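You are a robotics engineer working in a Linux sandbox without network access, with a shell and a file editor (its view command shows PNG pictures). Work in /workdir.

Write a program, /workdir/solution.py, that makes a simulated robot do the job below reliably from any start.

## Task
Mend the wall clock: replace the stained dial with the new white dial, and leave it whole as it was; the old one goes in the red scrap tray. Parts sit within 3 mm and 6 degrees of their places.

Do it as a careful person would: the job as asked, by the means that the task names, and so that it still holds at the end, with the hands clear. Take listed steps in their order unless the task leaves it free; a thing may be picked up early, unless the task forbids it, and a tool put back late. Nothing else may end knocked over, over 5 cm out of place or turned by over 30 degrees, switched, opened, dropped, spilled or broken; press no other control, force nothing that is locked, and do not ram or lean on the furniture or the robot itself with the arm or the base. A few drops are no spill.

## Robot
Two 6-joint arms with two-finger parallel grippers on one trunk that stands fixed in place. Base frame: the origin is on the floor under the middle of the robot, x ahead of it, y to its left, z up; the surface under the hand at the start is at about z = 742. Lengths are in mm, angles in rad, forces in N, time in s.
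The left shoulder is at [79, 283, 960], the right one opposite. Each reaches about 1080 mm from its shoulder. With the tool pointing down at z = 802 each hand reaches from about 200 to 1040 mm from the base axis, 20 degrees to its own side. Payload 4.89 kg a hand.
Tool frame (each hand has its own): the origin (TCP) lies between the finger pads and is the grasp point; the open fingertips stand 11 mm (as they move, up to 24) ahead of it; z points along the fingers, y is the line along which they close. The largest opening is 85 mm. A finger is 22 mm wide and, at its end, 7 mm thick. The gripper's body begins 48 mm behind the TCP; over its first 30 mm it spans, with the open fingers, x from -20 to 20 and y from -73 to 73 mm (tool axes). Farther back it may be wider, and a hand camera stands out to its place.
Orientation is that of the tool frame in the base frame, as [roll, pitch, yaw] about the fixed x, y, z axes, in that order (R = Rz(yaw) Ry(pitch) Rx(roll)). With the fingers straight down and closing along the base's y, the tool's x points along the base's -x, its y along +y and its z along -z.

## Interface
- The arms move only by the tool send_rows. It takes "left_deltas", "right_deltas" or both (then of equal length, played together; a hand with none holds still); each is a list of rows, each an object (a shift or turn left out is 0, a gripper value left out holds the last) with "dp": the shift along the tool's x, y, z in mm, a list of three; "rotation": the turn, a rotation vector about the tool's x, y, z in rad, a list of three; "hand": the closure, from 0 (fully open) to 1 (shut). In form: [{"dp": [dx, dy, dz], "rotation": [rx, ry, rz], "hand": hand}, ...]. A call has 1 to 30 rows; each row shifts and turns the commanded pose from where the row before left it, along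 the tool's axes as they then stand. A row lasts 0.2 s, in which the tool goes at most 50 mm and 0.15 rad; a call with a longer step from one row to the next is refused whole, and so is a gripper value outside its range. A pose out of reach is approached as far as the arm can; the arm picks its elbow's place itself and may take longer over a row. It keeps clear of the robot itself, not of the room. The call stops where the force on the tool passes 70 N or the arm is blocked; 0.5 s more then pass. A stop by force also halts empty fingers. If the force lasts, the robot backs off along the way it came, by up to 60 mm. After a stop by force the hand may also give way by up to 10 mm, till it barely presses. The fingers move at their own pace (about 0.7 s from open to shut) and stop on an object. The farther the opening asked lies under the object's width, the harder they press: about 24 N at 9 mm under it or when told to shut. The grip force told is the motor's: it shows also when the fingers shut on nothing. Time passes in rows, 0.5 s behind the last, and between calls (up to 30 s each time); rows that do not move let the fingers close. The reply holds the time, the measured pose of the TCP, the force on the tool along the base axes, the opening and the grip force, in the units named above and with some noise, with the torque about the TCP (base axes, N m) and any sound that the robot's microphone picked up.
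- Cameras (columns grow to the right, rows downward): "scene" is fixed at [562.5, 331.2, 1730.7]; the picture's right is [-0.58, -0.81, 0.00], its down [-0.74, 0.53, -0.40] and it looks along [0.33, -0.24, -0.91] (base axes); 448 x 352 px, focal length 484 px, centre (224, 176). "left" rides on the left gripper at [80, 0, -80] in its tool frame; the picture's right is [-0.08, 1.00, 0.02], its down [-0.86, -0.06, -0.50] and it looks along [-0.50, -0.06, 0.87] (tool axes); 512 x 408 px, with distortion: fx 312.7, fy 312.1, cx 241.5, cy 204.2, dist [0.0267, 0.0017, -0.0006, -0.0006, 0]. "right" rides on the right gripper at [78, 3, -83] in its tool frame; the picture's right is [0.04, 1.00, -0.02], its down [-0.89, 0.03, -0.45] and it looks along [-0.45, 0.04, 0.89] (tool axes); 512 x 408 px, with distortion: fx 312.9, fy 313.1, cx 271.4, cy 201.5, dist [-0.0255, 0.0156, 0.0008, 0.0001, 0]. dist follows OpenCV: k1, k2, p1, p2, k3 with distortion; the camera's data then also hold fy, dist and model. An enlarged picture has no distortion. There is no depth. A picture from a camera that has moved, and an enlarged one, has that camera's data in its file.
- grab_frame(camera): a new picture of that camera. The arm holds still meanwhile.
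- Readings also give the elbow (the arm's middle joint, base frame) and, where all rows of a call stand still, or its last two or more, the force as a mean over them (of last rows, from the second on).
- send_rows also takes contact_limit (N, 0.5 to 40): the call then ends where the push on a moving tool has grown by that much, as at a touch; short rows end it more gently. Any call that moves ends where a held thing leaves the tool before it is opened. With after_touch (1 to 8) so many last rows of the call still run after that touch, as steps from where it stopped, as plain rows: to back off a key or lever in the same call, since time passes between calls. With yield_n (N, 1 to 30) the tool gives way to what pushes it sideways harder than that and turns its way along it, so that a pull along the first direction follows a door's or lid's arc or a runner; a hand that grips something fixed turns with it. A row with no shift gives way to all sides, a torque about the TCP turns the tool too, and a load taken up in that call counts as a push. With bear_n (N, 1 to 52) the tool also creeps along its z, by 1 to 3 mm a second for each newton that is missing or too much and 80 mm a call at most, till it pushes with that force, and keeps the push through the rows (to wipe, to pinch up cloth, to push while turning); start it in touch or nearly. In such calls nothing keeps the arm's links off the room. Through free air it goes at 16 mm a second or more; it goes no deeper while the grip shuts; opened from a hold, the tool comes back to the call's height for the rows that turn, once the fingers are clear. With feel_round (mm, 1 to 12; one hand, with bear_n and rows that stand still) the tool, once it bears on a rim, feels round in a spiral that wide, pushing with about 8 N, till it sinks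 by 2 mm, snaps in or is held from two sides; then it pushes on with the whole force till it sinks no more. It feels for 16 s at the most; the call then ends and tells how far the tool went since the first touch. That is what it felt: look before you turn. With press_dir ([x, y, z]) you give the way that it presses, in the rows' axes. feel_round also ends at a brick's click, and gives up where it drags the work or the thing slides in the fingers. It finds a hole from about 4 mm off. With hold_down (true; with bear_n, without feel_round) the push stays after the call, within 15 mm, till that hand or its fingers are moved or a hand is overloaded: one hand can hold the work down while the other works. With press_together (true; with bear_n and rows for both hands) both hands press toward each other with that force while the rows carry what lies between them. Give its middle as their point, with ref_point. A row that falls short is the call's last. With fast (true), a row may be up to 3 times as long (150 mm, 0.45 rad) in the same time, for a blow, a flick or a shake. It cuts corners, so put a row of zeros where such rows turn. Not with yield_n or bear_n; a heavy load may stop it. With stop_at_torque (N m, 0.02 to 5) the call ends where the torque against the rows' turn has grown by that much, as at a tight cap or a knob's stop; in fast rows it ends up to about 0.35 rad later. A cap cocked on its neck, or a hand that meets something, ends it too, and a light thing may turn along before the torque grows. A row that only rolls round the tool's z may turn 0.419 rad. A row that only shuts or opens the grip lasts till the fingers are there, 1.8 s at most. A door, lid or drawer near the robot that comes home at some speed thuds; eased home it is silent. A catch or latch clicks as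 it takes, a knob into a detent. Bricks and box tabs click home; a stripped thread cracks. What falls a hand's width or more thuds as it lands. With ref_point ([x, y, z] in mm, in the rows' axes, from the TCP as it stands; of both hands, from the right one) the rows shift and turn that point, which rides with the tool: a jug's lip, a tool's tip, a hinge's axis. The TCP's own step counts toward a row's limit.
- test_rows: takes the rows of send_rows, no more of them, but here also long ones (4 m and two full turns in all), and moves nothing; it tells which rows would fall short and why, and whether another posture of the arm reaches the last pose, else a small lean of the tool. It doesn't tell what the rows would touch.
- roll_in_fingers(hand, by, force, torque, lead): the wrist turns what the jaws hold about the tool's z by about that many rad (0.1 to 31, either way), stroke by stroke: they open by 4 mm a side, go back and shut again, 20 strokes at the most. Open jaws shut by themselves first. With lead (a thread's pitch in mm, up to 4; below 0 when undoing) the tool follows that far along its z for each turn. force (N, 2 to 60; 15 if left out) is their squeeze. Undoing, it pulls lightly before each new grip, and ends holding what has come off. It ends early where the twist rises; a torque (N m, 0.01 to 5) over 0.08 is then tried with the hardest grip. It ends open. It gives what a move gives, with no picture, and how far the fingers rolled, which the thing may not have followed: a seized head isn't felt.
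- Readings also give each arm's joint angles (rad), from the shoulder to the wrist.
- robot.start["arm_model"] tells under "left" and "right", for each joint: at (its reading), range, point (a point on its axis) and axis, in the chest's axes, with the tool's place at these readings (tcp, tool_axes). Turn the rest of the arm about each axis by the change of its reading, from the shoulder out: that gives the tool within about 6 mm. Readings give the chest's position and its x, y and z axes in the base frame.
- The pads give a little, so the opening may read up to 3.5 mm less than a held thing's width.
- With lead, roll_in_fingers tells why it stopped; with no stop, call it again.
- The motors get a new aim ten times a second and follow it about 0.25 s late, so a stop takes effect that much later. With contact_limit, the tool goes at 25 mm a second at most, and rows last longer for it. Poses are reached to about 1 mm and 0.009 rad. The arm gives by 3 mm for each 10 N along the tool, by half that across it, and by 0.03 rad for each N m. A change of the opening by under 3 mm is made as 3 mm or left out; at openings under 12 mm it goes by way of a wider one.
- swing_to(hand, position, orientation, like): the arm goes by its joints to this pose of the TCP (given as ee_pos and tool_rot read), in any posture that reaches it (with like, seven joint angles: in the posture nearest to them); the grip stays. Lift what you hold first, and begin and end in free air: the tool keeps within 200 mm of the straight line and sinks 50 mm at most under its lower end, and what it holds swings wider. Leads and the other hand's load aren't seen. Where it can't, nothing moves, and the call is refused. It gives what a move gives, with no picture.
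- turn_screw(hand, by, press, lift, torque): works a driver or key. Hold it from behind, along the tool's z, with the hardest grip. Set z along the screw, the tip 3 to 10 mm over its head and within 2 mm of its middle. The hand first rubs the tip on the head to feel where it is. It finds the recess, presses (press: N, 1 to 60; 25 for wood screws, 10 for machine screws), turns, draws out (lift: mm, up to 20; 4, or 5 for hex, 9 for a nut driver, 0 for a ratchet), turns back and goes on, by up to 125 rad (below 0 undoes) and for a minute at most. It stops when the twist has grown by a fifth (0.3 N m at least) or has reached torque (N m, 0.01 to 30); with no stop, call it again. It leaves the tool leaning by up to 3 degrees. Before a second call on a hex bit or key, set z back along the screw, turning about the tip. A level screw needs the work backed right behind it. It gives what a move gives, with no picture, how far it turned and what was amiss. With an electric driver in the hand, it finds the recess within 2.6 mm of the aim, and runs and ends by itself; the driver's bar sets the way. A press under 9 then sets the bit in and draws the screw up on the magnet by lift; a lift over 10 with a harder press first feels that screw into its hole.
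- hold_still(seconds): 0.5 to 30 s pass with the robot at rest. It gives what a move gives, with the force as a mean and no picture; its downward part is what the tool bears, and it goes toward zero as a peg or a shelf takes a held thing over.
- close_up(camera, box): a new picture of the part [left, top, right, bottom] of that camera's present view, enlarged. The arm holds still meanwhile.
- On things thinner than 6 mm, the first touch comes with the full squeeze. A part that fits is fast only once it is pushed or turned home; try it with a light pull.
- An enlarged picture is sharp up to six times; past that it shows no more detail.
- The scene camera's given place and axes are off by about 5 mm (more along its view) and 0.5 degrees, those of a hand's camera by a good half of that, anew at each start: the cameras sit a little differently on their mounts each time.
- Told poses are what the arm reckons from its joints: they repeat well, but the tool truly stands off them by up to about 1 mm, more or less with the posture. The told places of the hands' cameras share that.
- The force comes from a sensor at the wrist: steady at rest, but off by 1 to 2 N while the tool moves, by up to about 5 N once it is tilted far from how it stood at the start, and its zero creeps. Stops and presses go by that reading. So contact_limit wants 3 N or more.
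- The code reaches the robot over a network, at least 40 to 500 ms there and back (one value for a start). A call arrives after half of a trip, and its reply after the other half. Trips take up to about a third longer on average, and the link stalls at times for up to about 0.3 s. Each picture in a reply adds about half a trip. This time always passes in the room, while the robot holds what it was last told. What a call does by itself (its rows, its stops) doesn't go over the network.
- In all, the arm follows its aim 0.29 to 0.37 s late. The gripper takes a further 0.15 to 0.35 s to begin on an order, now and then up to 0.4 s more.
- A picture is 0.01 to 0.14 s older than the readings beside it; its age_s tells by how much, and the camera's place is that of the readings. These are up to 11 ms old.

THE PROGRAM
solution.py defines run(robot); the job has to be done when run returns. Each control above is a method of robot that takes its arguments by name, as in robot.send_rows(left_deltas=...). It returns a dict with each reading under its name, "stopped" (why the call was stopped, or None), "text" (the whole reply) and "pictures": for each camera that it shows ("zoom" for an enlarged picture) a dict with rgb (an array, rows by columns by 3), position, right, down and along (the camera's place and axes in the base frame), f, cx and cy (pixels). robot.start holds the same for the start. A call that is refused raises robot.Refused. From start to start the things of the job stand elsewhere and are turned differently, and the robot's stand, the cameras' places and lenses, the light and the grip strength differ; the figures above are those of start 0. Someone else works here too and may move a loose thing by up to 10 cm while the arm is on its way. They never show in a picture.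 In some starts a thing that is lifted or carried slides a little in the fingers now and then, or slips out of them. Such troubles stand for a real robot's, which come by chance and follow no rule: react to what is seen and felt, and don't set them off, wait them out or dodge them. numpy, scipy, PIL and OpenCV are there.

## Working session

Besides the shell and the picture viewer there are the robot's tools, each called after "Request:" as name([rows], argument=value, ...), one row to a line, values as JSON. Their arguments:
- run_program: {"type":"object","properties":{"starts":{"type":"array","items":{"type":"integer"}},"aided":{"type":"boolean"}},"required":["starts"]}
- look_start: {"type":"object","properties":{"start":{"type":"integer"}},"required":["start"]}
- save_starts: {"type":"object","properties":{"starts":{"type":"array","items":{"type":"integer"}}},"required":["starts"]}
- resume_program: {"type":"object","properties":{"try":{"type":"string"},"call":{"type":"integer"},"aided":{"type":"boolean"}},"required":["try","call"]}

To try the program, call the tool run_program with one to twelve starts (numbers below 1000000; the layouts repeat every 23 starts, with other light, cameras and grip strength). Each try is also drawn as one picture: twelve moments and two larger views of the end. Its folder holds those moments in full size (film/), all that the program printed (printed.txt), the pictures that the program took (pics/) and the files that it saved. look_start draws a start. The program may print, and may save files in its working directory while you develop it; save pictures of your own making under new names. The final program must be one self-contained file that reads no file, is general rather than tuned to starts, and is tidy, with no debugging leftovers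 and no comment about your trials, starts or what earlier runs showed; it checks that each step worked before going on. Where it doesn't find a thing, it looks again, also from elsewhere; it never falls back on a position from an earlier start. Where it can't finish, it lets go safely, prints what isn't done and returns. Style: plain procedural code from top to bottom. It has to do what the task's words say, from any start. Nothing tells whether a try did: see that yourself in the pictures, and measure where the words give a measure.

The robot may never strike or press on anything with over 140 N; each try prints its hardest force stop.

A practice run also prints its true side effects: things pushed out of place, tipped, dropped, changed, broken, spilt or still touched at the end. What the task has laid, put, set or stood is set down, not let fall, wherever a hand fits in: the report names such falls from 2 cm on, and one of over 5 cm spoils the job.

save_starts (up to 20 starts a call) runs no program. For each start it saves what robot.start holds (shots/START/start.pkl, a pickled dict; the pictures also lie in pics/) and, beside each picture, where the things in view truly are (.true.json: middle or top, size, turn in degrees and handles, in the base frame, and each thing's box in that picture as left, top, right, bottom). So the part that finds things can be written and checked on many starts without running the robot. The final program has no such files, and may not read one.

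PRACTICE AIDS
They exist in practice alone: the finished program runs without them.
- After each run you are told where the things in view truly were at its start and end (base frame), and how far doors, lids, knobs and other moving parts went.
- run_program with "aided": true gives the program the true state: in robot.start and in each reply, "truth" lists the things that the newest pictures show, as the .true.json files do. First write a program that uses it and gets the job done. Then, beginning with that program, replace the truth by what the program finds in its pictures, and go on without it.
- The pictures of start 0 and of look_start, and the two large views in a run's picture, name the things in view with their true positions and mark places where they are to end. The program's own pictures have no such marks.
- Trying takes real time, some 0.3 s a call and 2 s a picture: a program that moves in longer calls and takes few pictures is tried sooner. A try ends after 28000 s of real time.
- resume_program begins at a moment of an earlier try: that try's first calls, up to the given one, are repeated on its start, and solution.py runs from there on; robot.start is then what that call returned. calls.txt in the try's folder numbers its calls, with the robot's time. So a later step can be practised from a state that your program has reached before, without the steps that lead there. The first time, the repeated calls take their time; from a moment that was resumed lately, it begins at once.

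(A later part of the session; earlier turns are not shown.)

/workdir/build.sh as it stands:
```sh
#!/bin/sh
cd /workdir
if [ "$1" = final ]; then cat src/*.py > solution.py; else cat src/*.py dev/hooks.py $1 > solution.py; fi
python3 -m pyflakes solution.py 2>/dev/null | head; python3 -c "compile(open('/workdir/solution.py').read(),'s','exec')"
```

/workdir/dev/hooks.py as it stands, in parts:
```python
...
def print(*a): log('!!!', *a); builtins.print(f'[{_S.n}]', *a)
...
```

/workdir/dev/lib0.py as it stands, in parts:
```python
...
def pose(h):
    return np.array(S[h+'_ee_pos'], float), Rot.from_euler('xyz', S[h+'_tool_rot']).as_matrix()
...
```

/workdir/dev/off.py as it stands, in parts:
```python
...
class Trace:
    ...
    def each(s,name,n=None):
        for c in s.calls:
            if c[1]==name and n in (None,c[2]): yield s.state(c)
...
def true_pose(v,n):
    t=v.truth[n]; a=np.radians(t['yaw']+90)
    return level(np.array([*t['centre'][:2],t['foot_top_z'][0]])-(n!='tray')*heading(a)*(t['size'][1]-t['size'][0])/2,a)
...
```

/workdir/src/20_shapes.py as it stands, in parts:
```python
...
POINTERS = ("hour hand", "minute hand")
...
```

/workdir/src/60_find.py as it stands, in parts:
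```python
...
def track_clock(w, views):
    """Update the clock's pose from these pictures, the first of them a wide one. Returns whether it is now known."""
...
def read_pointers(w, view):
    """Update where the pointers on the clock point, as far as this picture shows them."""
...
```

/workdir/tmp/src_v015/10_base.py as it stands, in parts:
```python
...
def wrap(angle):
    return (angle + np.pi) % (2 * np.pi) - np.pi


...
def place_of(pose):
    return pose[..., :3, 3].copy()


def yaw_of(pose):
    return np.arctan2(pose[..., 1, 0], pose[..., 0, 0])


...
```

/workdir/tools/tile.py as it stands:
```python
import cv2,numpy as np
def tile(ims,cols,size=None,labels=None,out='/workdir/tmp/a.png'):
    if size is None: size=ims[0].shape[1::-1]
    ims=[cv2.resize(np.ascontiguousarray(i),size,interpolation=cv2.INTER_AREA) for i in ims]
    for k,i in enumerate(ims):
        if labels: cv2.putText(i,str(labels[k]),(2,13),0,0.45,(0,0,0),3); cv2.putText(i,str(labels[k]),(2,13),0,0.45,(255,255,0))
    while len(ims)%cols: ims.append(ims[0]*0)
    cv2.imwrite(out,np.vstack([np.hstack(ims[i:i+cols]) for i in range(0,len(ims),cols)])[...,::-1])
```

```bash
cd /workdir && cat src/80_task.py; cat dev/hooks.py; cat tools/f.sh
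```

```text
# ---------------------------------------------------------------- handling parts

ARM_STIFFNESS = 2.2


def holding(w, hand):
    """Whether the fingers stand as far apart as the part in hand is wide."""
    gap = w.now[hand + "_finger_gap"]
    width = BULK[w.held][0][3] if abs(w.grip[2, 1]) > 0.7 else WIDTH[w.held]
    return 0.7 < gap < 8 if w.held in DIALS else abs(gap - width * w.scale) < 4


def height_over(w, hand, tool):
    return w.now[hand + "_ee_pos"][2] - tool[2, 3]


def touch(w, hand, tool):
    """Lower the shut fingers till they touch, which should be at this pose."""
    move(w, hand, [raised(tool, HOVER)], 4, contact_limit=5)
    settle(w, hand, raised(tool, HOVER))
    if not follow(w, hand, [raised(tool, -7)], 1, contact_limit=4):
        raise Setback("the fingers did not meet the clock")


def bear(w, hand, force):
    """Press straight down with this force, till the hand is moved again."""
    send(w, hand, [{}] * 12, bear_n=force, press_dir=(-w.aim[hand][2, :3]).tolist(), hold_down=True)
    w.aim[hand] = raised(tool_pose(w, hand), -w.now[hand + "_force"][2] / ARM_STIFFNESS)


def way_in(tool):
    """The poses by which the second hand comes in from its side to just over a pose."""
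    over = raised(tool, HOVER)
    return [frame(-50 * unit(over[:3, 2] * [1, 1, 0])) @ over @ frame((0, 0, -80)), over @ frame((0, 0, -45)), over]


def lend_hand(w, helper, tool):
    """Bring the second hand's shut fingers to touch the clock beside the first."""
    aside, *rest_of_way = way_in(tool)
    move(w, helper, route(w, helper, aside, 85), 40, 0)
    move(w, helper, rest_of_way, 5, contact_limit=8)
    touch(w, helper, tool)


def withdraw(w, helper):
    """Take the second hand off the clock and out of the way."""
    aside, back, over = way_in(tool_pose(w, helper))
    follow(w, helper, [raised(over, 2)], 3)
    follow(w, helper, [back, aside], 12)
    w.aim[helper] = tool_pose(w, helper)
    rest(w, helper)


def pull_off(w, hand, name):
    """Pull the held part out of its catch, harder each time, while the other hand holds the clock down."""
    helper, start, slack = OTHER[hand], w.aim[hand], w.now[hand + "_force"][2]
    tools, (costs,) = side_by_side(start[None], WIDTH[name], *steadying_poses(w, helper, name))
    if not np.isfinite(costs.min()):
        raise Setback("the other hand cannot hold the clock down")
    free = False
    try:
        lend_hand(w, helper, tools[costs.argmin()])
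        for hold, stretch in ((20, 5), (30, 9), (45, 14), (52, 20)) if name == "bezel" else ((25, 8), (52, 20), (52, 37)):
            bear(w, helper, hold)
            move(w, hand, [raised(start, stretch)], 2)
            free = "pop" in w.heard or (height_over(w, hand, start) > 4 and slack - w.now[hand + "_force"][2] < 5)
            if free:
                return
        raise Setback(f"the {name} did not come off")
    finally:
        if not free:
            set_gap(w, hand, opening(w, name))
        withdraw(w, helper)


def pick_up(w, name, goal):
    """Take a part and lift it clear. Returns the hand, and the goal and place that the grip was chosen for."""
    for _ in range(4):
        hand, grip, next_goal, place = plan_move(w, name, goal)
        expected, was = w.pose[name] @ grip, whereabouts(w, name)
        travel(w, hand, raised(expected, 55), opening(w, name) + (16 if name in SMALL else 0))
        locate(w, hand, name)
        tool = w.pose[name] @ grip
        if whereabouts(w, name) != was:
            raise Setback(f"the {name} does not lie as it did")
        if apart(tool, expected) < 15 and np.linalg.norm(turn_of(inverse(tool) @ expected)) < 0.15 and np.isfinite(strain(w, hand, tool)):
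            break
    else:
        raise Setback(f"the {name} was never where it had been seen")
    if not np.allclose(w.aim[hand], raised(expected, 55)):
        travel(w, hand, raised(tool, 55), opening(w, name))
    move(w, hand, [raised(tool, 45), raised(tool, 20)], 10, opening(w, name))
    settle(w, hand, raised(tool, 20))
    if follow(w, hand, [tool], 4, contact_limit=5) and height_over(w, hand, tool) > 2.5:
        raise Setback(f"the fingers met something above the {name}")
    w.held, w.holder, w.heard = name, hand, ""
    set_gap(w, hand, 0)
    w.grip = inverse(w.pose[name]) @ tool_pose(w, hand)
    if not holding(w, hand):
        let_go(w, hand)
        raise Setback(f"the fingers missed the {name}")
    if name in w.stack:
        if name in CLICKING:
            pull_off(w, hand, name)
        else:
            move(w, hand, [raised(w.aim[hand], 7)], 0.7)
        w.stack.remove(name)
        del w.fitted[len(w.stack):]
        move(w, hand, [raised(tool, max(height_over(w, hand, tool) + 2, post_top(w) + 8 - w.pose[name][2, 3]))], 4)
    else:
        move(w, hand, [raised(w.aim[hand], 20)], 4)
    return hand, next_goal, place


def post_top(w):
    return w.bench + 63 * w.scale


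def hover_pose(w, goal, place):
    """Where the tool holds a part for the last look before it goes down to its place."""
    return raised(place, post_top(w) + 24 - place[2, 3] if goal == "clock" else 45) @ w.grip


def look_past_load(w, hand, goal):
    """Measure how the held part sits. Returns the pictures, less what that part hides."""
    if not holding(w, hand):
        raise Setback(f"the {w.held} is no longer in the fingers")
    views = [look(w, hand)]
    post = apply(w.pose["case"], grid((-10, 10), (-10, 10), (45, 63)) * w.scale)
    if w.held in SMALL:
        points = corners_of(w, w.held, views[0].tool @ inverse(w.grip), 10)
        views.append(look_closely(w, hand, np.vstack([points, post]) if goal == "clock" else points))
    if not measure_grip(w, views[-1]) and goal == "clock":
        raise Setback(f"the {w.held} is not to be seen in the fingers")
    views = [behind(w, view, w.held) for view in views]
    if goal == "clock" and not w.stack and in_sight(w, views[0], w.pose["case"], NOON_MARKS) > 0.7:
        points = np.vstack([post, apply(w.pose["case"], NOON_MARKS[:, :3] * w.scale)])
        views.append(behind(w, look_closely(w, hand, points), w.held))
    return views


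def vantage(w, hand, view, above, goal):
    """A tool pose near `above` from which fingers and load, as this view shows them, hide least of the goal."""
    if goal == "tray":
        groups = [apply(w.pose["tray"], grid((-0.5, 0, 0.5), (-0.5, 0, 0.5), [1]) * [*w.tray_size, TRAY_RIM])] * 3
    else:
        groups = [apply(w.pose["case"], edges[:, :3] * w.scale) for edges in (line(32 * UP, 66 * UP, 5), NOON_MARKS, circle(75, 32, 20))]
    tools = scatter(above, 160, 20, (0, -0.6, 0.6), (0, 40, 80))
    cameras = inverse(tools @ inverse(view.tool) @ view.pose)
    clear = cv2.erode(view.clear, np.ones((21, 21)))
    hidden = sum(1 - sample(clear, pixels(view, apply(cameras, points))).mean(1) for points in groups)
    costs = (strain(w, hand, tools, 0, terrain(w, [w.held])) + 5 * hidden + apart(tools, above) / 200 + apart(tools, w.aim[hand]) / 400
             + np.abs(wrap(yaw_of(tools) - yaw_of(above))) + (tools[:, 2, 3] - above[2, 3]) / 50 + (apart(tools, w.aim[hand]) < 15))
    return tools[costs.argmin()]


def line_up(w, hand, goal, place):
    """Bring the held part over its place, checking both by sight. Returns the place as it now is."""
    name, host = w.held, {"clock": "case", "tray": "tray"}.get(goal)
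    on_host = inverse(w.pose[host]) @ place if host else None
    goal_known, views = True, None
    if goal == "clock" and name in DIALS:
        goal_known = w.clock_known = False
        views = look_past_load(w, hand, None)
    for _ in range(7):
        above = hover_pose(w, goal, place)
        if not np.isfinite(strain(w, hand, place @ w.grip)):
            raise Setback(f"the {name} cannot be put there as it is held")
        travel(w, hand, above if goal_known else vantage(w, hand, views[0], above, goal))
        views = look_past_load(w, hand, goal)
        if host:
            goal_known = track_clock(w, views) if goal == "clock" else track_tray(w, views[0])
            place = w.pose[host] @ on_host
        change = inverse(w.aim[hand]) @ hover_pose(w, goal, place)
        if goal_known and np.linalg.norm(place_of(change)) < 8 and np.linalg.norm(turn_of(change)) < 0.15:
            return place
    raise Setback(f"the {name} could not be lined up with its place")


def fingertips_level(w, tool):
    """The height of the gripper's lowest point while it holds its part at this pose."""
    return apply(tool, gripper_points(WIDTH[w.held] * w.scale))[:, 2].min()


def let_go(w, hand):
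    name = w.held
    w.pose[name] = tool_pose(w, hand) @ inverse(w.grip)
    set_gap(w, hand, opening(w, name))
    w.held = None
    clear = w.aim[hand] @ frame((0, 0, -12))
    move(w, hand, [clear, raised(clear, 43)], 7)


def set_down(w, hand, goal, place):
    """Lower the held part till it stands on the bench or in the tray, and let go."""
    name, ground = w.held, w.bench + TRAY_FLOOR * (goal == "tray")
    tool = line_up(w, hand, goal, place) @ w.grip
    tool = raised(tool, max(0, ground - fingertips_level(w, tool)))
    move(w, hand, [raised(tool, 40)], 6)
    touched = follow(w, hand, [raised(tool, 4)], 4, contact_limit=4) or follow(w, hand, [raised(tool, -6)], 0.8, contact_limit=3)
    if not touched or not holding(w, hand) or height_over(w, hand, tool) > 2.2 + w.setbacks + 2 * (name not in SMALL):
        w.bad_spots.append(place)
        raise Setback(f"the {name} did not come to stand at the right height")
    let_go(w, hand)
    pose = w.pose[name] if tilt_of(w.pose[name]) > 0.3 else level(place_of(w.pose[name]), yaw_of(w.pose[name]))
    w.pose[name] = raised(pose, ground - apply(pose, hull_of(w, name))[:, 2].min())
    locate(w, hand, name)


def sits_true(w, name):
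    """Whether a part is on its seat: sideways, in height, in tilt and, unless it is round, in turn."""
    off = inverse(seat_of(w, name)) @ w.pose[name]
    return np.hypot(*off[:2, 3]) < 2 and abs(off[2, 3]) < 2 and tilt_of(off) < 0.035 and (name in CLICKING or abs(yaw_of(off)) < 0.06)


def inspect(w, hand, name):
    """Measure how the part last put on sits on the clock."""
    locate(w, hand, "case")
    shape, seat, view = clock_shape(w, name), seat_of(w, name), w.last_view[hand]
    if name in SMALL:
        view = look_closely(w, hand, corners_of(w, name, seat, 14))
        seeds = scatter(seat, 0, 1, np.arange(-0.6, 0.61, 0.04) if name in POINTERS else (0,), np.arange(0, 9))
        pose, mark = search(w, [view], shape, seeds, 1, [0.2, 0.2, 1, 0.005, 0.005, 0.04 * (name in POINTERS)], tries=2)
    else:
        pose, mark = search(w, [view], shape, scatter(seat, 4, 2), 2, [1, 1, 2, 0.03, 0.03, 0], tries=1)
    pose = confirmed(w, [view], name, pose, mark, FREE)
    if pose is None:
        w.lost = w.stack.pop()
        raise Setback(f"the {name} is not to be seen on the clock")
    w.pose[name] = pose
    if not sits_true(w, name):
        raise Setback(f"the {name} does not sit true")


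def press_home(w, hand, name):
    """Press on a part with shut fingers, harder each time, till it snaps in: on the bezel, from both sides at once."""
    helper, top = OTHER[hand], place_of(w.pose[name]) + BULK[name][0][3] * w.scale * UP
    across = (70 * w.scale if name == "bezel" else 0) * unit(np.array([[0.4, SIDE[hand], 0]]))
    tools, costs = touches(w, hand, top + across, (-0.2, 0, 0.2, 0.4, 0.6))
    costs += np.abs(wrap(yaw_of(tools) - yaw_of(w.aim[hand]))) / 4
    if name == "bezel":
        others, pairs = side_by_side(tools, 0, *helping_touches(w, helper, top - across))
        costs += pairs.min(1)
    if not np.isfinite(costs.min()):
        raise Setback(f"the {name} is out of reach for pressing")
    tool = tools[costs.argmin()]
    travel(w, hand, raised(tool, 30), 0)
    try:
        touch(w, hand, tool)
        if name == "bezel":
            lend_hand(w, helper, others[pairs[costs.argmin()].argmin()])
        for force in (6, 12, 20, 30, 40, 52):
            for presser in (HANDS if name == "bezel" else [hand]):
                bear(w, presser, force)
            if snapped(w):
                return
        follow(w, hand, [raised(w.aim[hand], -5)], 0.7)
        if not snapped(w):
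            raise Setback(f"the {name} did not snap in")
    finally:
        follow(w, hand, [raised(tool, 6)], 3)
        if apart(w.aim[helper], rest_pose(w, helper)) > 5:
            withdraw(w, helper)
        follow(w, hand, [raised(tool, 50)], 10)
        w.aim[hand] = tool_pose(w, hand)


def snapped(w):
    return "snap" in w.heard or "click" in w.heard


def lower_to_seat(w, hand, place):
    """Lower the held part over the post. Returns whether it came to bear at the height of its seat."""
    name, tool = w.held, place @ w.grip
    if fingertips_level(w, tool) < place[2, 3] + 0.3:
        raise Setback(f"the fingers reach below the {name}")
    entry = 9 if name == "bezel" else post_top(w) + 3 - place[2, 3]
    move(w, hand, [raised(tool, height_over(w, hand, tool) - 5)], 4)
    move(w, hand, [raised(tool, entry)], 4, contact_limit=6)
    settle(w, hand, raised(tool, entry))
    w.heard = ""
    if name in CLICKING:
        touched = follow(w, hand, [raised(tool, -7)], 0.8, contact_limit=8)
    else:
        touched = (all(follow(w, hand, [raised(tool, 2)], step, contact_limit=6) for step in (1.6, 0.8, 0.8))
                   or follow(w, hand, [raised(tool, -4)], 0.5, contact_limit=3))
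    return touched and holding(w, hand) and abs(height_over(w, hand, tool)) < 2.5


def mount(w, hand):
    """Put the held part on its seat, check how it sits, and press it home if it clicks on."""
    name = w.held
    for twist in (0, 0.03, -0.03):
        place = line_up(w, hand, "clock", seat_of(w, name) @ level((0, 0, 0), twist * (name in DIALS)))
        if lower_to_seat(w, hand, place):
            break
        move(w, hand, [hover_pose(w, "clock", place)], 3)
    else:
        raise Setback(f"the {name} did not go down to its seat")
    let_go(w, hand)
    w.pose[name] = seat_of(w, name)
    w.stack.append(name)
    inspect(w, hand, name)
    if name in CLICKING and not snapped(w):
        press_home(w, hand, name)
    w.fitted.append(name)


# ---------------------------------------------------------------- the job

def recover(w):
    """After a setback: put down whatever is still held, and find again whatever has gone missing."""
    hand, name = w.holder, w.held
    if name in w.stack:
        w.held = None
    elif name and holding(w, hand):
        places, costs = places_for(w, name, "bench", w.grip[None])
        costs = costs + reach_costs(w, hand, name, places @ w.grip)
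        set_down(w, hand, "bench", places[costs.argmin(), 0])
    elif name:
        w.pose[name], w.held, w.lost = tool_pose(w, hand) @ inverse(w.grip), None, name
    if w.lost:
        if not find_again(w, hand, w.lost):
            raise Setback(f"the {w.lost} was not found")
        w.lost = None
    if not w.clock_known and not strays(w):
        locate(w, w.main, "case")


def strays(w):
    """The parts that lie neither on their seats nor flat on the ground, the topmost first."""
    return sorted((name for name in SEATS if whereabouts(w, name) == "astray"), key=lambda name: -w.pose[name][2, 3])


def steps_left(w):
    """What is still to be done as things now stand: pairs of a part and where it has to go."""
    good = 0
    while good < len(w.fitted) and sits_true(w, w.fitted[good]):
        good += 1
    off = strays(w) + w.stack[good:][::-1] + ["stained dial"] * (whereabouts(w, "stained dial") == "bench")
    if off == w.stack[good:] == MENDED[good:good + 1]:
        off = []
    return [(name, "tray" if name == "stained dial" else "bench") for name in off] + [(name, "clock") for name in MENDED[good:]]


def look_over(w):
    """A last look at the clock and into the tray."""
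    for name in ("case", "tray"):
        spot = place_of(w.pose[name])
        hand = min(HANDS, key=lambda each: np.linalg.norm(spot - w.shoulder[each]))
        go_and_see(w, hand, spot, 240)
        locate(w, hand, name)
    locate(w, hand, "stained dial")


def mend(w):
    """Do step after step, each chosen anew from how things stand, and try again after setbacks."""
    for _ in range(50):
        try:
            recover(w)
            for name, goal in steps_left(w)[:1]:
                hand, goal, place = pick_up(w, name, goal)
                if goal == "clock":
                    mount(w, hand)
                else:
                    set_down(w, hand, goal, place)
                w.setbacks = 0
            if not steps_left(w):
                look_over(w)
            if not steps_left(w):
                return
        except Setback as setback:
            print(f"Setback: {setback}")
            w.setbacks += 1
            if w.setbacks > 6:
                break
    raise Setback("there were too many setbacks")


def stand_clear(w):
    """Put down what is still in the fingers, right where it is, and take both arms back."""
    if w.held and w.held not in w.stack:
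        hand = w.holder
        follow(w, hand, [raised(w.aim[hand], w.bench - fingertips_level(w, w.aim[hand]))], 4, contact_limit=4)
        set_gap(w, hand, opening(w, w.held))
    w.held = None
    for hand in HANDS:
        follow(w, hand, route(w, hand, rest_pose(w, hand), w.now[hand + "_finger_gap"]), 30)


def new_world(robot):
    """All that the program knows, as it stands before it has looked at anything."""
    start = robot.start
    w = SimpleNamespace(robot=robot, now=start, heard="", held=None, holder=None, grip=None, lost=None,
                        bad_spots=[], setbacks=0, dice=np.random.default_rng(0), clutter=np.zeros(MAP_CELLS.shape[:2]),
                        bench=BENCH_ABOUT, scale=1.0, pose={"case": np.eye(4)}, clock_known=True, fitted=[],
                        stack=["stained dial", "hour hand", "minute hand", "cap", "bezel"],
                        tweak={camera: np.eye(4) for camera in ("scene", *HANDS)}, mount={}, last_view={})
    w.pose.update({name: seat_of(w, name) for name in w.stack})
    w.aim = {hand: tool_pose(w, hand) for hand in HANDS}
    w.shoulder = {hand: np.add(start["chest position"], start["arm_model"][hand]["point"][0]) for hand in HANDS}
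    return w


def run(robot):
    w, stock_taken = new_world(robot), False
    try:
        take_stock(w)
        stock_taken = True
        mend(w)
        print("The clock is mended and the stained dial lies in the tray.")
    except (Setback, robot.Refused) as setback:
        left = ", ".join(f"{name} to the {goal}" for name, goal in steps_left(w)) if stock_taken else "everything"
        print(f"Stopped: {setback}. Not done: {left or 'the last check'}.")
    finally:
        stand_clear(w)



# ======================= DEV HOOKS
import pickle, time, traceback, builtins
np.set_printoptions(precision=2, suppress=True, linewidth=220)
_LOG = open('log.txt', 'w'); _TRACE = open('trace.pkl', 'wb'); _S = SimpleNamespace(n=0, truth={}, w=None, views=0, t=0, fmax=0, fresh=set())
_TN = {'clock case': 'case', 'brass hand cap': 'cap', 'cream bezel': 'bezel', 'red scrap tray': 'tray'}
def log(*a): _LOG.write(' '.join(map(str, a)) + '\n'); _LOG.flush()
def print(*a): log('!!!', *a); builtins.print(f'[{_S.n}]', *a)
def _dump(x): pickle.dump(x, _TRACE); _TRACE.flush()
def _truth(r):
    if r.get('truth'): _S.fresh = set()
    for t in r.get('truth') or []:
        if 'centre' in t:
            n = _TN.get(t['name'], t['name']); n = 'bezel' if 'bezel' in n else 'cap' if 'hand cap' in n else n
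            _S.truth[n] = t; _S.fresh.add(n)
def _tp(n):
    t = _S.truth[n]; a = np.radians(t['yaw'] + 90)
    return level(np.array([*t['centre'][:2], t['foot_top_z'][0]]) - (n != 'tray') * heading(a) * (t['size'][1] - t['size'][0]) / 2, a)
def _cmp(w, n):
    if n not in w.pose: return f'{n}: unknown'
    s = f"{n} at {place_of(w.pose[n])} yaw {np.degrees(yaw_of(w.pose[n])):.1f} tilt {np.degrees(tilt_of(w.pose[n])):.1f}"
    if n in _S.fresh: s += f"  ERR {place_of(w.pose[n]) - place_of(_tp(n))} yaw {np.degrees(wrap(yaw_of(w.pose[n]) - yaw_of(_tp(n)))):.1f} truetilt {_S.truth[n]['tilt']}"
    return s
class _Spy:
    def __init__(s, robot): s.r, s.start, s.Refused = robot, robot.start, robot.Refused; _truth(s.start)
    def __getattr__(s, name):
        def call(**kw):
            r = getattr(s.r, name)(**kw); _S.n += 1; _truth(r)
            if name in ('grab_frame', 'close_up'): return r
            _S.t = r['time']
            extra = [l for l in r['text'].split('\n') if not l.startswith(('left', 'right', 'chest', 'time', 'hardest', 'stops so', 'stopped', 'truth'))]
            for h in HANDS:
                if h + '_deltas' in kw or kw.get('hand') == h:
                    rows = kw.get(h + '_deltas', [])
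                    log(f"      #{_S.n} t={r['time']:.0f} {h[0]} {len(rows)}r {({k: v for k, v in kw.items() if 'deltas' not in k and k != 'press_dir'} or '')} p={r[h+'_ee_pos']} F={r[h+'_force']} gap={r[h+'_finger_gap']}/{r[h+'_grasp_force']:.0f}" + (f" otherF={r[OTHER[h]+'_force']} {r[OTHER[h]+'_ee_pos']}" if np.linalg.norm(r[OTHER[h]+'_force']) > 4 else ''), (r['stopped'] or '').split('; the commanded')[0][:220], [e[:110] for e in extra if e and e not in (r['stopped'] or '')] or '')
            return r
        return call
def _light(x):
    if isinstance(x, SimpleNamespace) and hasattr(x, 'rgb'): return ('view', x.id, x.pose, cv2.imencode('.png', (x.clear * 255).astype(np.uint8))[1].tobytes())
    if isinstance(x, (list, tuple)): return [_light(v) for v in x]
    if isinstance(x, dict): return {k: _light(v) for k, v in x.items() if k not in ('pictures', 'truth', 'text', 'arm_model')}
    if isinstance(x, np.ndarray) and x.size > 5000: return ('packed', cv2.imencode('.png', x.astype(np.uint16))[1].tobytes())
    return x
_make_view = make_view
def make_view(w, camera, picture):
    v = _make_view(w, camera, picture); v.id = _S.views; _S.views += 1
    _dump(('view', v.id, _S.n, camera, {k: x for k, x in vars(v).items() if k not in ('rgb', 'clear', 'fields')}, cv2.imencode('.png', v.rgb.astype(np.uint8))[1].tobytes(), {n: _S.truth[n] for n in _S.fresh}, _light(v)[3]))
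    return v
def _spy(name, tell, snap=True, before=None):
    if name not in globals(): return
    inner = globals()[name]
    def outer(w, *a, **k):
        _S.w = w; t0 = time.process_time()
        if snap: _dump(('call', name, _S.n, _light({k: v for k, v in vars(w).items() if k != 'robot'}), _light(a)))
        if before: log(before(w, *a))
        r = inner(w, *a, **k)
        if tell: log(f"  {name} [{time.process_time() - t0:.1f}s] {tell(w, r, *a)}")
        return r
    globals()[name] = outer
_spy('search', lambda w, r, v, sh, seeds, *a: f"  v{v[0].id} n={len(seeds)} mark {r[1]:.2f}", False)
_spy('read_noon', lambda w, r, v, *a: f"  v{v.id} match {r[1]:.2f}", False)
_spy('spot_clock', lambda w, r, *a: f"{r} scale {w.scale:.3f} " + _cmp(w, 'case'))
_spy('survey_clock', lambda w, r, *a: f"scale {w.scale:.4f} true {_S.truth.get('case', {'size': [0, 0]})['size'][1] / 229.3:.4f} tweak {place_of(w.tweak[w.main])} " + _cmp(w, 'case'))
_spy('track_clock', lambda w, r, *a: f"{r} " + _cmp(w, 'case'))
_spy('read_clock_turn', lambda w, r, *a: f"{r} " + _cmp(w, 'case'))
_spy('spot_tray', lambda w, r, *a: f"{r} " + _cmp(w, 'tray') + f" size {getattr(w, 'tray_size', 0)}")
_spy('track_tray', lambda w, r, *a: f"{r} " + _cmp(w, 'tray'))
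_spy('spot_white_dial', lambda w, r, *a: f"{r} " + _cmp(w, 'white dial'))
_spy('find_lying', lambda w, r, h, v, n: f"{r} " + _cmp(w, n))
_spy('measure_grip', lambda w, r, *a: f'{r} ' + _cmp(w, w.held) + f" intool {place_of(inverse(w.grip))}")
_spy('inspect', lambda w, r, h, n: _cmp(w, n))
_spy('find_again', lambda w, r, h, n: f"{r} {whereabouts(w, n)} " + _cmp(w, n))
_spy('hunt', lambda w, r, h, n, s, reach: f"{reach} v{r[2][0].id} mark {r[1]:.2f} at {place_of(r[0])} tilt {np.degrees(tilt_of(r[0])):.0f}")
_spy('lower_to_seat', lambda w, r, h, p: f"{bool(r)} over {height_over(w, h, p @ w.grip):.1f}")
_spy('read_pointers', None)
_spy('map_bench', lambda w, r, *a: f"front {w.front} wall {w.wall}")
_spy('plan_move', lambda w, r, n, g: f"{r[0]} -> {r[2]} {place_of(r[3])} grip {place_of(r[1])} lean {np.pi - tilt_of(r[1]):.2f}")
_spy('pick_up', None, True, lambda w, n, g: f"===== {n} -> {g}   (call {_S.n}, t={_S.t})")
for _n in ('mount', 'set_down', 'line_up', 'press_home', 'pull_off'): _spy(_n, None, True, lambda w, *a, _n=_n: f" -- {_n}")
_run = run
def run(robot):
    try: _run(_Spy(robot))
    except Exception: print(traceback.format_exc()[-900:])
    log(f"END t={_S.t} cpu={time.process_time():.0f} views={_S.views}")
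f() { awk -v a=$2 -v b=$3 '{ if (match($0,/#[0-9]+/)) n=substr($0,RSTART+1,RLENGTH-1)+0; if (n>=a && n<=b) print }' /workdir/runs/$1/log.txt | sed 's/^ *//; s/stopped in row/ST/; s/; the commanded pose.*measured one//; s/ ([a-z]* hand): the force on the tool changed by as much as was asked//; s/.contact_limit.: /lim/; s/, /,/g; s/  */ /g; s/ \[[0-9.]*s\]//' | cut -c1-200; }
g() { f "$@" | grep -v '^search\|^read_noon'; }
```

```bash
cd /workdir && cat dev/off.py && cat dev/mkresume.py && ls runs dev && df -h /workdir | tail -1
```

```text
import sys,glob,pickle,json,time; sys.path[:0]=['/workdir/tools']
from tile import tile
for f in sorted(glob.glob('/workdir/src/*.py')): exec(compile(open(f).read(),f,'exec'))
np.set_printoptions(precision=2,suppress=True,linewidth=200)
def shot(s):
    st=pickle.load(open(f'/workdir/shots/{s}/start.pkl','rb')); T={}
    for f in glob.glob(f'/workdir/shots/{s}/pics/*.true.json'):
        for t in json.load(open(f))['things']: T[t['name']]=t
    w=SimpleNamespace(now=st,tweak={c:np.eye(4) for c in('scene','left','right')},mount={},scale=1.0,pose={},stack=[],last_view={},bench=742.,held={})
    return w,{c:make_view(w,c,st['pictures'][c]) for c in('scene','left','right')},T
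def draw(w,view,items,k=2):
    im=cv2.resize((view.rgb*(0.6+0.4*view.clear[...,None])+(1-view.clear[...,None])*[0,0,50]).astype(np.uint8),None,fx=k,fy=k)
    for shape,pose in items:
        M=to_camera(w,view,pose); e=outline(shape,place_of(inverse(M)))
        for u in np.clip(pixels(view,apply(M,e[:,:3])),-999,9999): cv2.circle(im,tuple(np.round((u*k+(k-1)/2)*16).astype(int).tolist()),26,(0,255,255),-1,cv2.LINE_AA,4)
    return im
class Trace:
    def __init__(s, d):
        d=glob.glob(f'/workdir/runs/{d}*')[0]; f=open(d+'/trace.pkl','rb'); s.views={}; s.calls=[]
        while True:
            try: r=pickle.load(f)
            except Exception: break
            if r[0]=='view': s.views[r[1]]=r
            else: s.calls.append(r)
    def view(s,i,pose=None,clear=None):
        r=s.views[i]; dec=lambda b:cv2.imdecode(np.frombuffer(b,np.uint8),-1).astype(np.float32)
        v=SimpleNamespace(**r[4],rgb=dec(r[5]),clear=dec(clear or r[7])/255,fields={}); v.n=r[2]; v.camera=r[3]; v.truth=r[6]
        if pose is not None: v.pose=pose
        return v
    def heavy(s,x):
        if isinstance(x,tuple) and len(x) and isinstance(x[0],str) and x[0]=='view': return s.view(*x[1:])
        if isinstance(x,tuple) and len(x) and isinstance(x[0],str) and x[0]=='packed': return cv2.imdecode(np.frombuffer(x[1],np.uint8),-1).astype(float)
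        if isinstance(x,list): return [s.heavy(v) for v in x]
        if isinstance(x,dict): return {k:s.heavy(v) for k,v in x.items()}
        return x.copy() if isinstance(x,np.ndarray) else x
    def state(s,c):
        w=SimpleNamespace(**s.heavy(c[3])); w.n=c[2]; w.trace=s
        return (w,*s.heavy(c[4]))
    def each(s,name,n=None):
        for c in s.calls:
            if c[1]==name and n in (None,c[2]): yield s.state(c)
    def at(s,name,n=None): return next(s.each(name,n))
def _next(w,zoom):
    for i,r in w.trace.views.items():
        if r[2]>w.n and (r[4]['dist'] is None and r[4]['fx']>500 or r[4]['dist'] is None and r[3]!='scene')==zoom:
            w.n=r[2]; return w.trace.view(i)
def look(w,camera):
    w.last_view[camera]=_next(w,False); return w.last_view[camera]
def look_closely(w,camera,points): return _next(w,True)
def true_pose(v,n):
    t=v.truth[n]; a=np.radians(t['yaw']+90)
    return level(np.array([*t['centre'][:2],t['foot_top_z'][0]])-(n!='tray')*heading(a)*(t['size'][1]-t['size'][0])/2,a)
def world(s):
    w0,V,T=shot(s); t=time.time()
    w=new_world(SimpleNamespace(start=w0.now)); w.mount=w0.mount
    for h in HANDS: align_to_fingers(w,h,[V[h]])
    ok=spot_clock(w,V['scene']); e=place_of(w.pose['case'])[:2]-T['cream bezel']['centre'][:2]; es=w.scale-T['cream bezel']['size'][0]/174
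    w.scale=T['clock case']['size'][1]/229.3; w.bench=T['clock case']['foot_top_z'][0]
    w.pose['case']=level((*T['cream bezel']['centre'][:2],w.bench),np.radians(T['clock case']['yaw']+90)); w.pose.update({n:seat_of(w,n) for n in w.stack})
    w.main = min(HANDS, key=lambda hand: np.linalg.norm(place_of(w.pose["case"]) - w.shoulder[hand]))
    align_scene_camera(w,V['scene'])
    ok2=spot_tray(w,V['scene']) or spot_tray(w,V['left'])
    tr=T.get('scrap'); d=T['white dial']; y=np.radians(d['yaw']+90)
    w.pose['white dial']=level(np.array([*d['centre'][:2],w.bench])-5*heading(y),y)
    map_bench(w,list(V.values()))
    return w
import sys,os,base64,zlib; sys.path.insert(0,'/workdir/dev')
from off import *
run_,fn,n,body=sys.argv[1:5]
T=Trace(run_); w,*args=T.at(fn,int(n)); d=vars(w); d.pop('trace'); d['last_view']={}
args=[a for a in args if not hasattr(a,'rgb')]
blob=base64.b64encode(zlib.compress(pickle.dumps((d,args))))
open('/workdir/tmp/res.py','w').write(open(body).read()+f'''
import base64, zlib
def _run(robot):
    d, args = pickle.loads(zlib.decompress(base64.b64decode({blob!r})))
    w = SimpleNamespace(**d); w.robot = robot; _S.n = {n}
    if "left_ee_pos" in robot.start: w.now = robot.start
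    body(w, *args)
''')
os.system('/workdir/build.sh tmp/res.py')
dev:
cam0.py
e1.py
e2.py
e3.py
e4.py
g1.py
g2.py
g3.py
g4.py
geo.py
hooks.py
lib0.py
mkresume.py
off.py
t1.py
t2.py
t3.py
t4.py
t5.py
t6.py
t7.py

runs:
002_start0
003_start0
004_start0
005_start0
005_start4
006_start0
007_start0
008_start0
008_start2
008_start4
009_start0
009_start1
009_start2
009_start4
010_start0
010_start1
010_start2
010_start4
011_start0
012_start1
013_start1
014_start0
014_start1
014_start2
014_start3
014_start5
014_start6
015_start0
015_start10
015_start11
015_start2
015_start3
015_start4
015_start5
015_start6
015_start7
015_start8
015_start9
/dev/vda        252G  2.4G   79G   3% /
```

```bash
cd /workdir/dev && cat > r1.py <<'E'
from off import *
import sys
def fix(w):
    for k,v in dict(clock_known=True,dice=np.random.default_rng(0),fitted=[],setbacks=0,lost=None).items():
        if not hasattr(w,k): setattr(w,k,v)
    return w
for run in sys.argv[1:]:
    T=Trace(run)
    print('==',run, sorted({c[1] for c in T.calls}))
    for w,*a in T.each('track_clock'):
        fix(w); views=a[0] if isinstance(a[0],list) else [a[0]]
        before=w.pose['case'].copy(); t=time.time()
        r=track_clock(w,views)
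        s=f"n={w.n} stack={len(w.stack)} held={w.held} {r} d={place_of(w.pose['case'])-place_of(before)} dyaw={np.degrees(yaw_of(w.pose['case'])-yaw_of(before)):.1f}"
        v=views[0]
        if 'case' in v.truth:
            tp=true_pose(v,'case'); s+=f" ERR {place_of(w.pose['case'])-place_of(tp)} {np.degrees(wrap(yaw_of(w.pose['case'])-yaw_of(tp))):.1f}"
        if r and not w.held:
            old={n:yaw_of(w.pose[n]) for n in POINTERS}
            read_pointers(w,v)
            for n in set(POINTERS)&set(w.stack):
                s+=f" | {n[:3]} d{np.degrees(wrap(yaw_of(w.pose[n])-old[n])):.0f}"+(f" e{np.degrees(wrap(yaw_of(w.pose[n])-yaw_of(true_pose(v,n)))):.0f}" if n in v.truth else '')
        print(s,f"{time.time()-t:.1f}s")
E
python3 r1.py 015_start10 015_start3 2>&1 | cut -c1-190
```

```text
== 015_start10 ['bring', 'find_lying', 'inspect', 'line_up', 'map_bench', 'measure_grip', 'mount', 'plan_move', 'pull_off', 'set_down', 'spot_clock', 'spot_tray', 'spot_white_dial', 'survey_
n=21 stack=5 held=None True d=[ 0.06 -0.07  0.  ] dyaw=-0.1 ERR [ 0.72 -0.37  0.46] 0.1 | min d0 e0 | hou d0 e0 0.3s
n=47 stack=4 held=None True d=[-0.33 -0.34  0.  ] dyaw=0.0 ERR [ 0.4  -0.72  0.46] 0.2 | min d0 e0 | hou d0 e0 0.3s
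n=82 stack=3 held=None True d=[-0.15  0.57  0.  ] dyaw=1.6 ERR [ 1.19 -0.91  0.46] 0.7 | min d0 e-0 | hou d0 e-1 0.3s
n=101 stack=2 held=None True d=[-0.51 -0.51  0.  ] dyaw=1.4 ERR [ 0.76 -1.43  0.46] 0.6 | hou d0 e-1 0.2s
n=120 stack=1 held=None True d=[0.26 0.62 0.  ] dyaw=1.5 ERR [ 0.82 -0.74  0.46] 0.6 0.2s
n=148 stack=0 held=white dial True d=[-1.3  -0.31  0.  ] dyaw=1.9 ERR [ 0.4  -0.7   0.46] 0.1 0.2s
n=150 stack=0 held=white dial True d=[0. 0. 0.] dyaw=0.0 ERR [ 0.4  -0.7   0.46] -1.9 0.1s
n=174 stack=0 held=white dial True d=[ 0.64 -0.32  0.  ] dyaw=1.7 ERR [ 0.04 -1.03  0.46] -0.2 0.2s
n=176 stack=0 held=white dial True d=[0. 0. 0.] dyaw=0.0 ERR [ 0.05 -0.97  0.46] -1.9 0.1s
n=184 stack=1 held=None True d=[ 0.07 -0.17  0.  ] dyaw=0.0 ERR [ 0.12 -1.14  0.46] -1.9 0.1s
n=186 stack=1 held=None True d=[-0.16 -0.1   0.  ] dyaw=0.0 ERR [-0.03 -1.24  0.46] -1.8 0.2s
n=195 stack=0 held=white dial True d=[-0.2   0.47  0.  ] dyaw=1.6 ERR [-0.23 -0.77  0.46] -0.2 0.1s
n=197 stack=0 held=white dial True d=[0. 0. 0.] dyaw=0.0 ERR [-0.22 -0.76  0.46] -1.9 0.1s
n=206 stack=1 held=None True d=[ 0.31 -0.59  0.  ] dyaw=0.0 ERR [ 0.1  -1.35  0.46] -1.9 0.2s
n=208 stack=1 held=None True d=[-0.02 -0.05  0.  ] dyaw=0.0 ERR [ 0.08 -1.4   0.46] -1.8 0.2s
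n=218 stack=0 held=white dial True d=[-0.02  0.26  0.  ] dyaw=1.5 ERR [ 0.06 -0.13  0.46] -0.3 0.1s
n=220 stack=0 held=white dial True d=[0. 0. 0.] dyaw=0.0 ERR [ 0.09 -0.1   0.46] -1.9 0.1s
n=227 stack=1 held=None True d=[ 0.07 -0.33  0.  ] dyaw=0.0 ERR [ 0.16 -0.43  0.46] -1.9 0.2s
n=229 stack=1 held=None True d=[-0.24  0.03  0.  ] dyaw=0.0 ERR [-0.08 -0.4   0.46] -1.8 0.2s
n=239 stack=0 held=white dial True d=[0.11 0.43 0.  ] dyaw=2.5 ERR [0.04 0.03 0.46] 0.6 0.1s
n=241 stack=0 held=white dial True d=[0. 0. 0.] dyaw=0.0 ERR [0.02 0.02 0.46] -1.9 0.1s
n=250 stack=1 held=None True d=[ 0.12 -0.39  0.  ] dyaw=-0.1 ERR [ 0.15 -0.38  0.46] -2.0 0.2s
n=252 stack=1 held=None True d=[-0.2   0.06  0.  ] dyaw=0.0 ERR [-0.06 -0.3   0.46] -1.8 0.2s
n=261 stack=0 held=white dial True d=[0.22 0.18 0.  ] dyaw=2.5 ERR [ 0.16 -0.12  0.46] 0.7 0.2s
n=263 stack=0 held=white dial True d=[0. 0. 0.] dyaw=0.0 ERR [ 0.15 -0.1   0.46] -1.9 0.1s
n=272 stack=1 held=None True d=[-0.12 -0.39  0.  ] dyaw=0.0 ERR [ 0.03 -0.49  0.46] -1.9 0.2s
n=274 stack=1 held=None True d=[ 0.38 -0.17  0.  ] dyaw=-0.0 ERR [ 0.41 -0.66  0.46] -1.9 0.2s
n=284 stack=0 held=white dial True d=[-0.16  0.22  0.  ] dyaw=1.6 ERR [ 0.25 -0.44  0.46] -0.3 0.1s
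n=286 stack=0 held=white dial True d=[0. 0. 0.] dyaw=0.0 ERR [ 0.26 -0.41  0.46] -1.9 0.1s
n=294 stack=1 held=None True d=[ 0.25 -0.27  0.  ] dyaw=0.0 ERR [ 0.51 -0.68  0.46] -1.9 0.2s
== 015_start3 ['bring', 'find_lying', 'line_up', 'map_bench', 'measure_grip', 'plan_move', 'pull_off', 'set_down', 'spot_clock', 'spot_tray', 'spot_white_dial', 'survey_clock', 'track_clock'
n=20 stack=5 held=None True d=[-0.15  0.05  0.  ] dyaw=0.1 ERR [-0.26 -0.04  0.65] -0.5 | min d0 e-0 | hou d0 e-0 0.3s
n=47 stack=4 held=None True d=[ 0.08 -0.04  0.  ] dyaw=0.1 ERR [-0.17 -0.08  0.65] -0.5 | min d0 e-0 | hou d0 e-0 0.3s
n=79 stack=3 held=None True d=[-0.28 -0.09  0.  ] dyaw=0.3 ERR [-0.46 -0.17  0.65] -0.3 | min d0 e-0 | hou d0 e-0 0.3s
n=97 stack=2 held=None True d=[ 0.15 -0.14  0.  ] dyaw=0.2 ERR [-0.28 -0.32  0.65] -0.3 | hou d0 e-0 0.2s
n=117 stack=1 held=None True d=[-0.01  0.08  0.  ] dyaw=0.5 ERR [-0.27 -0.23  0.65] -0.1 0.2s
```

```bash
cd /workdir && ./build.sh
```

```text
(no output)
```

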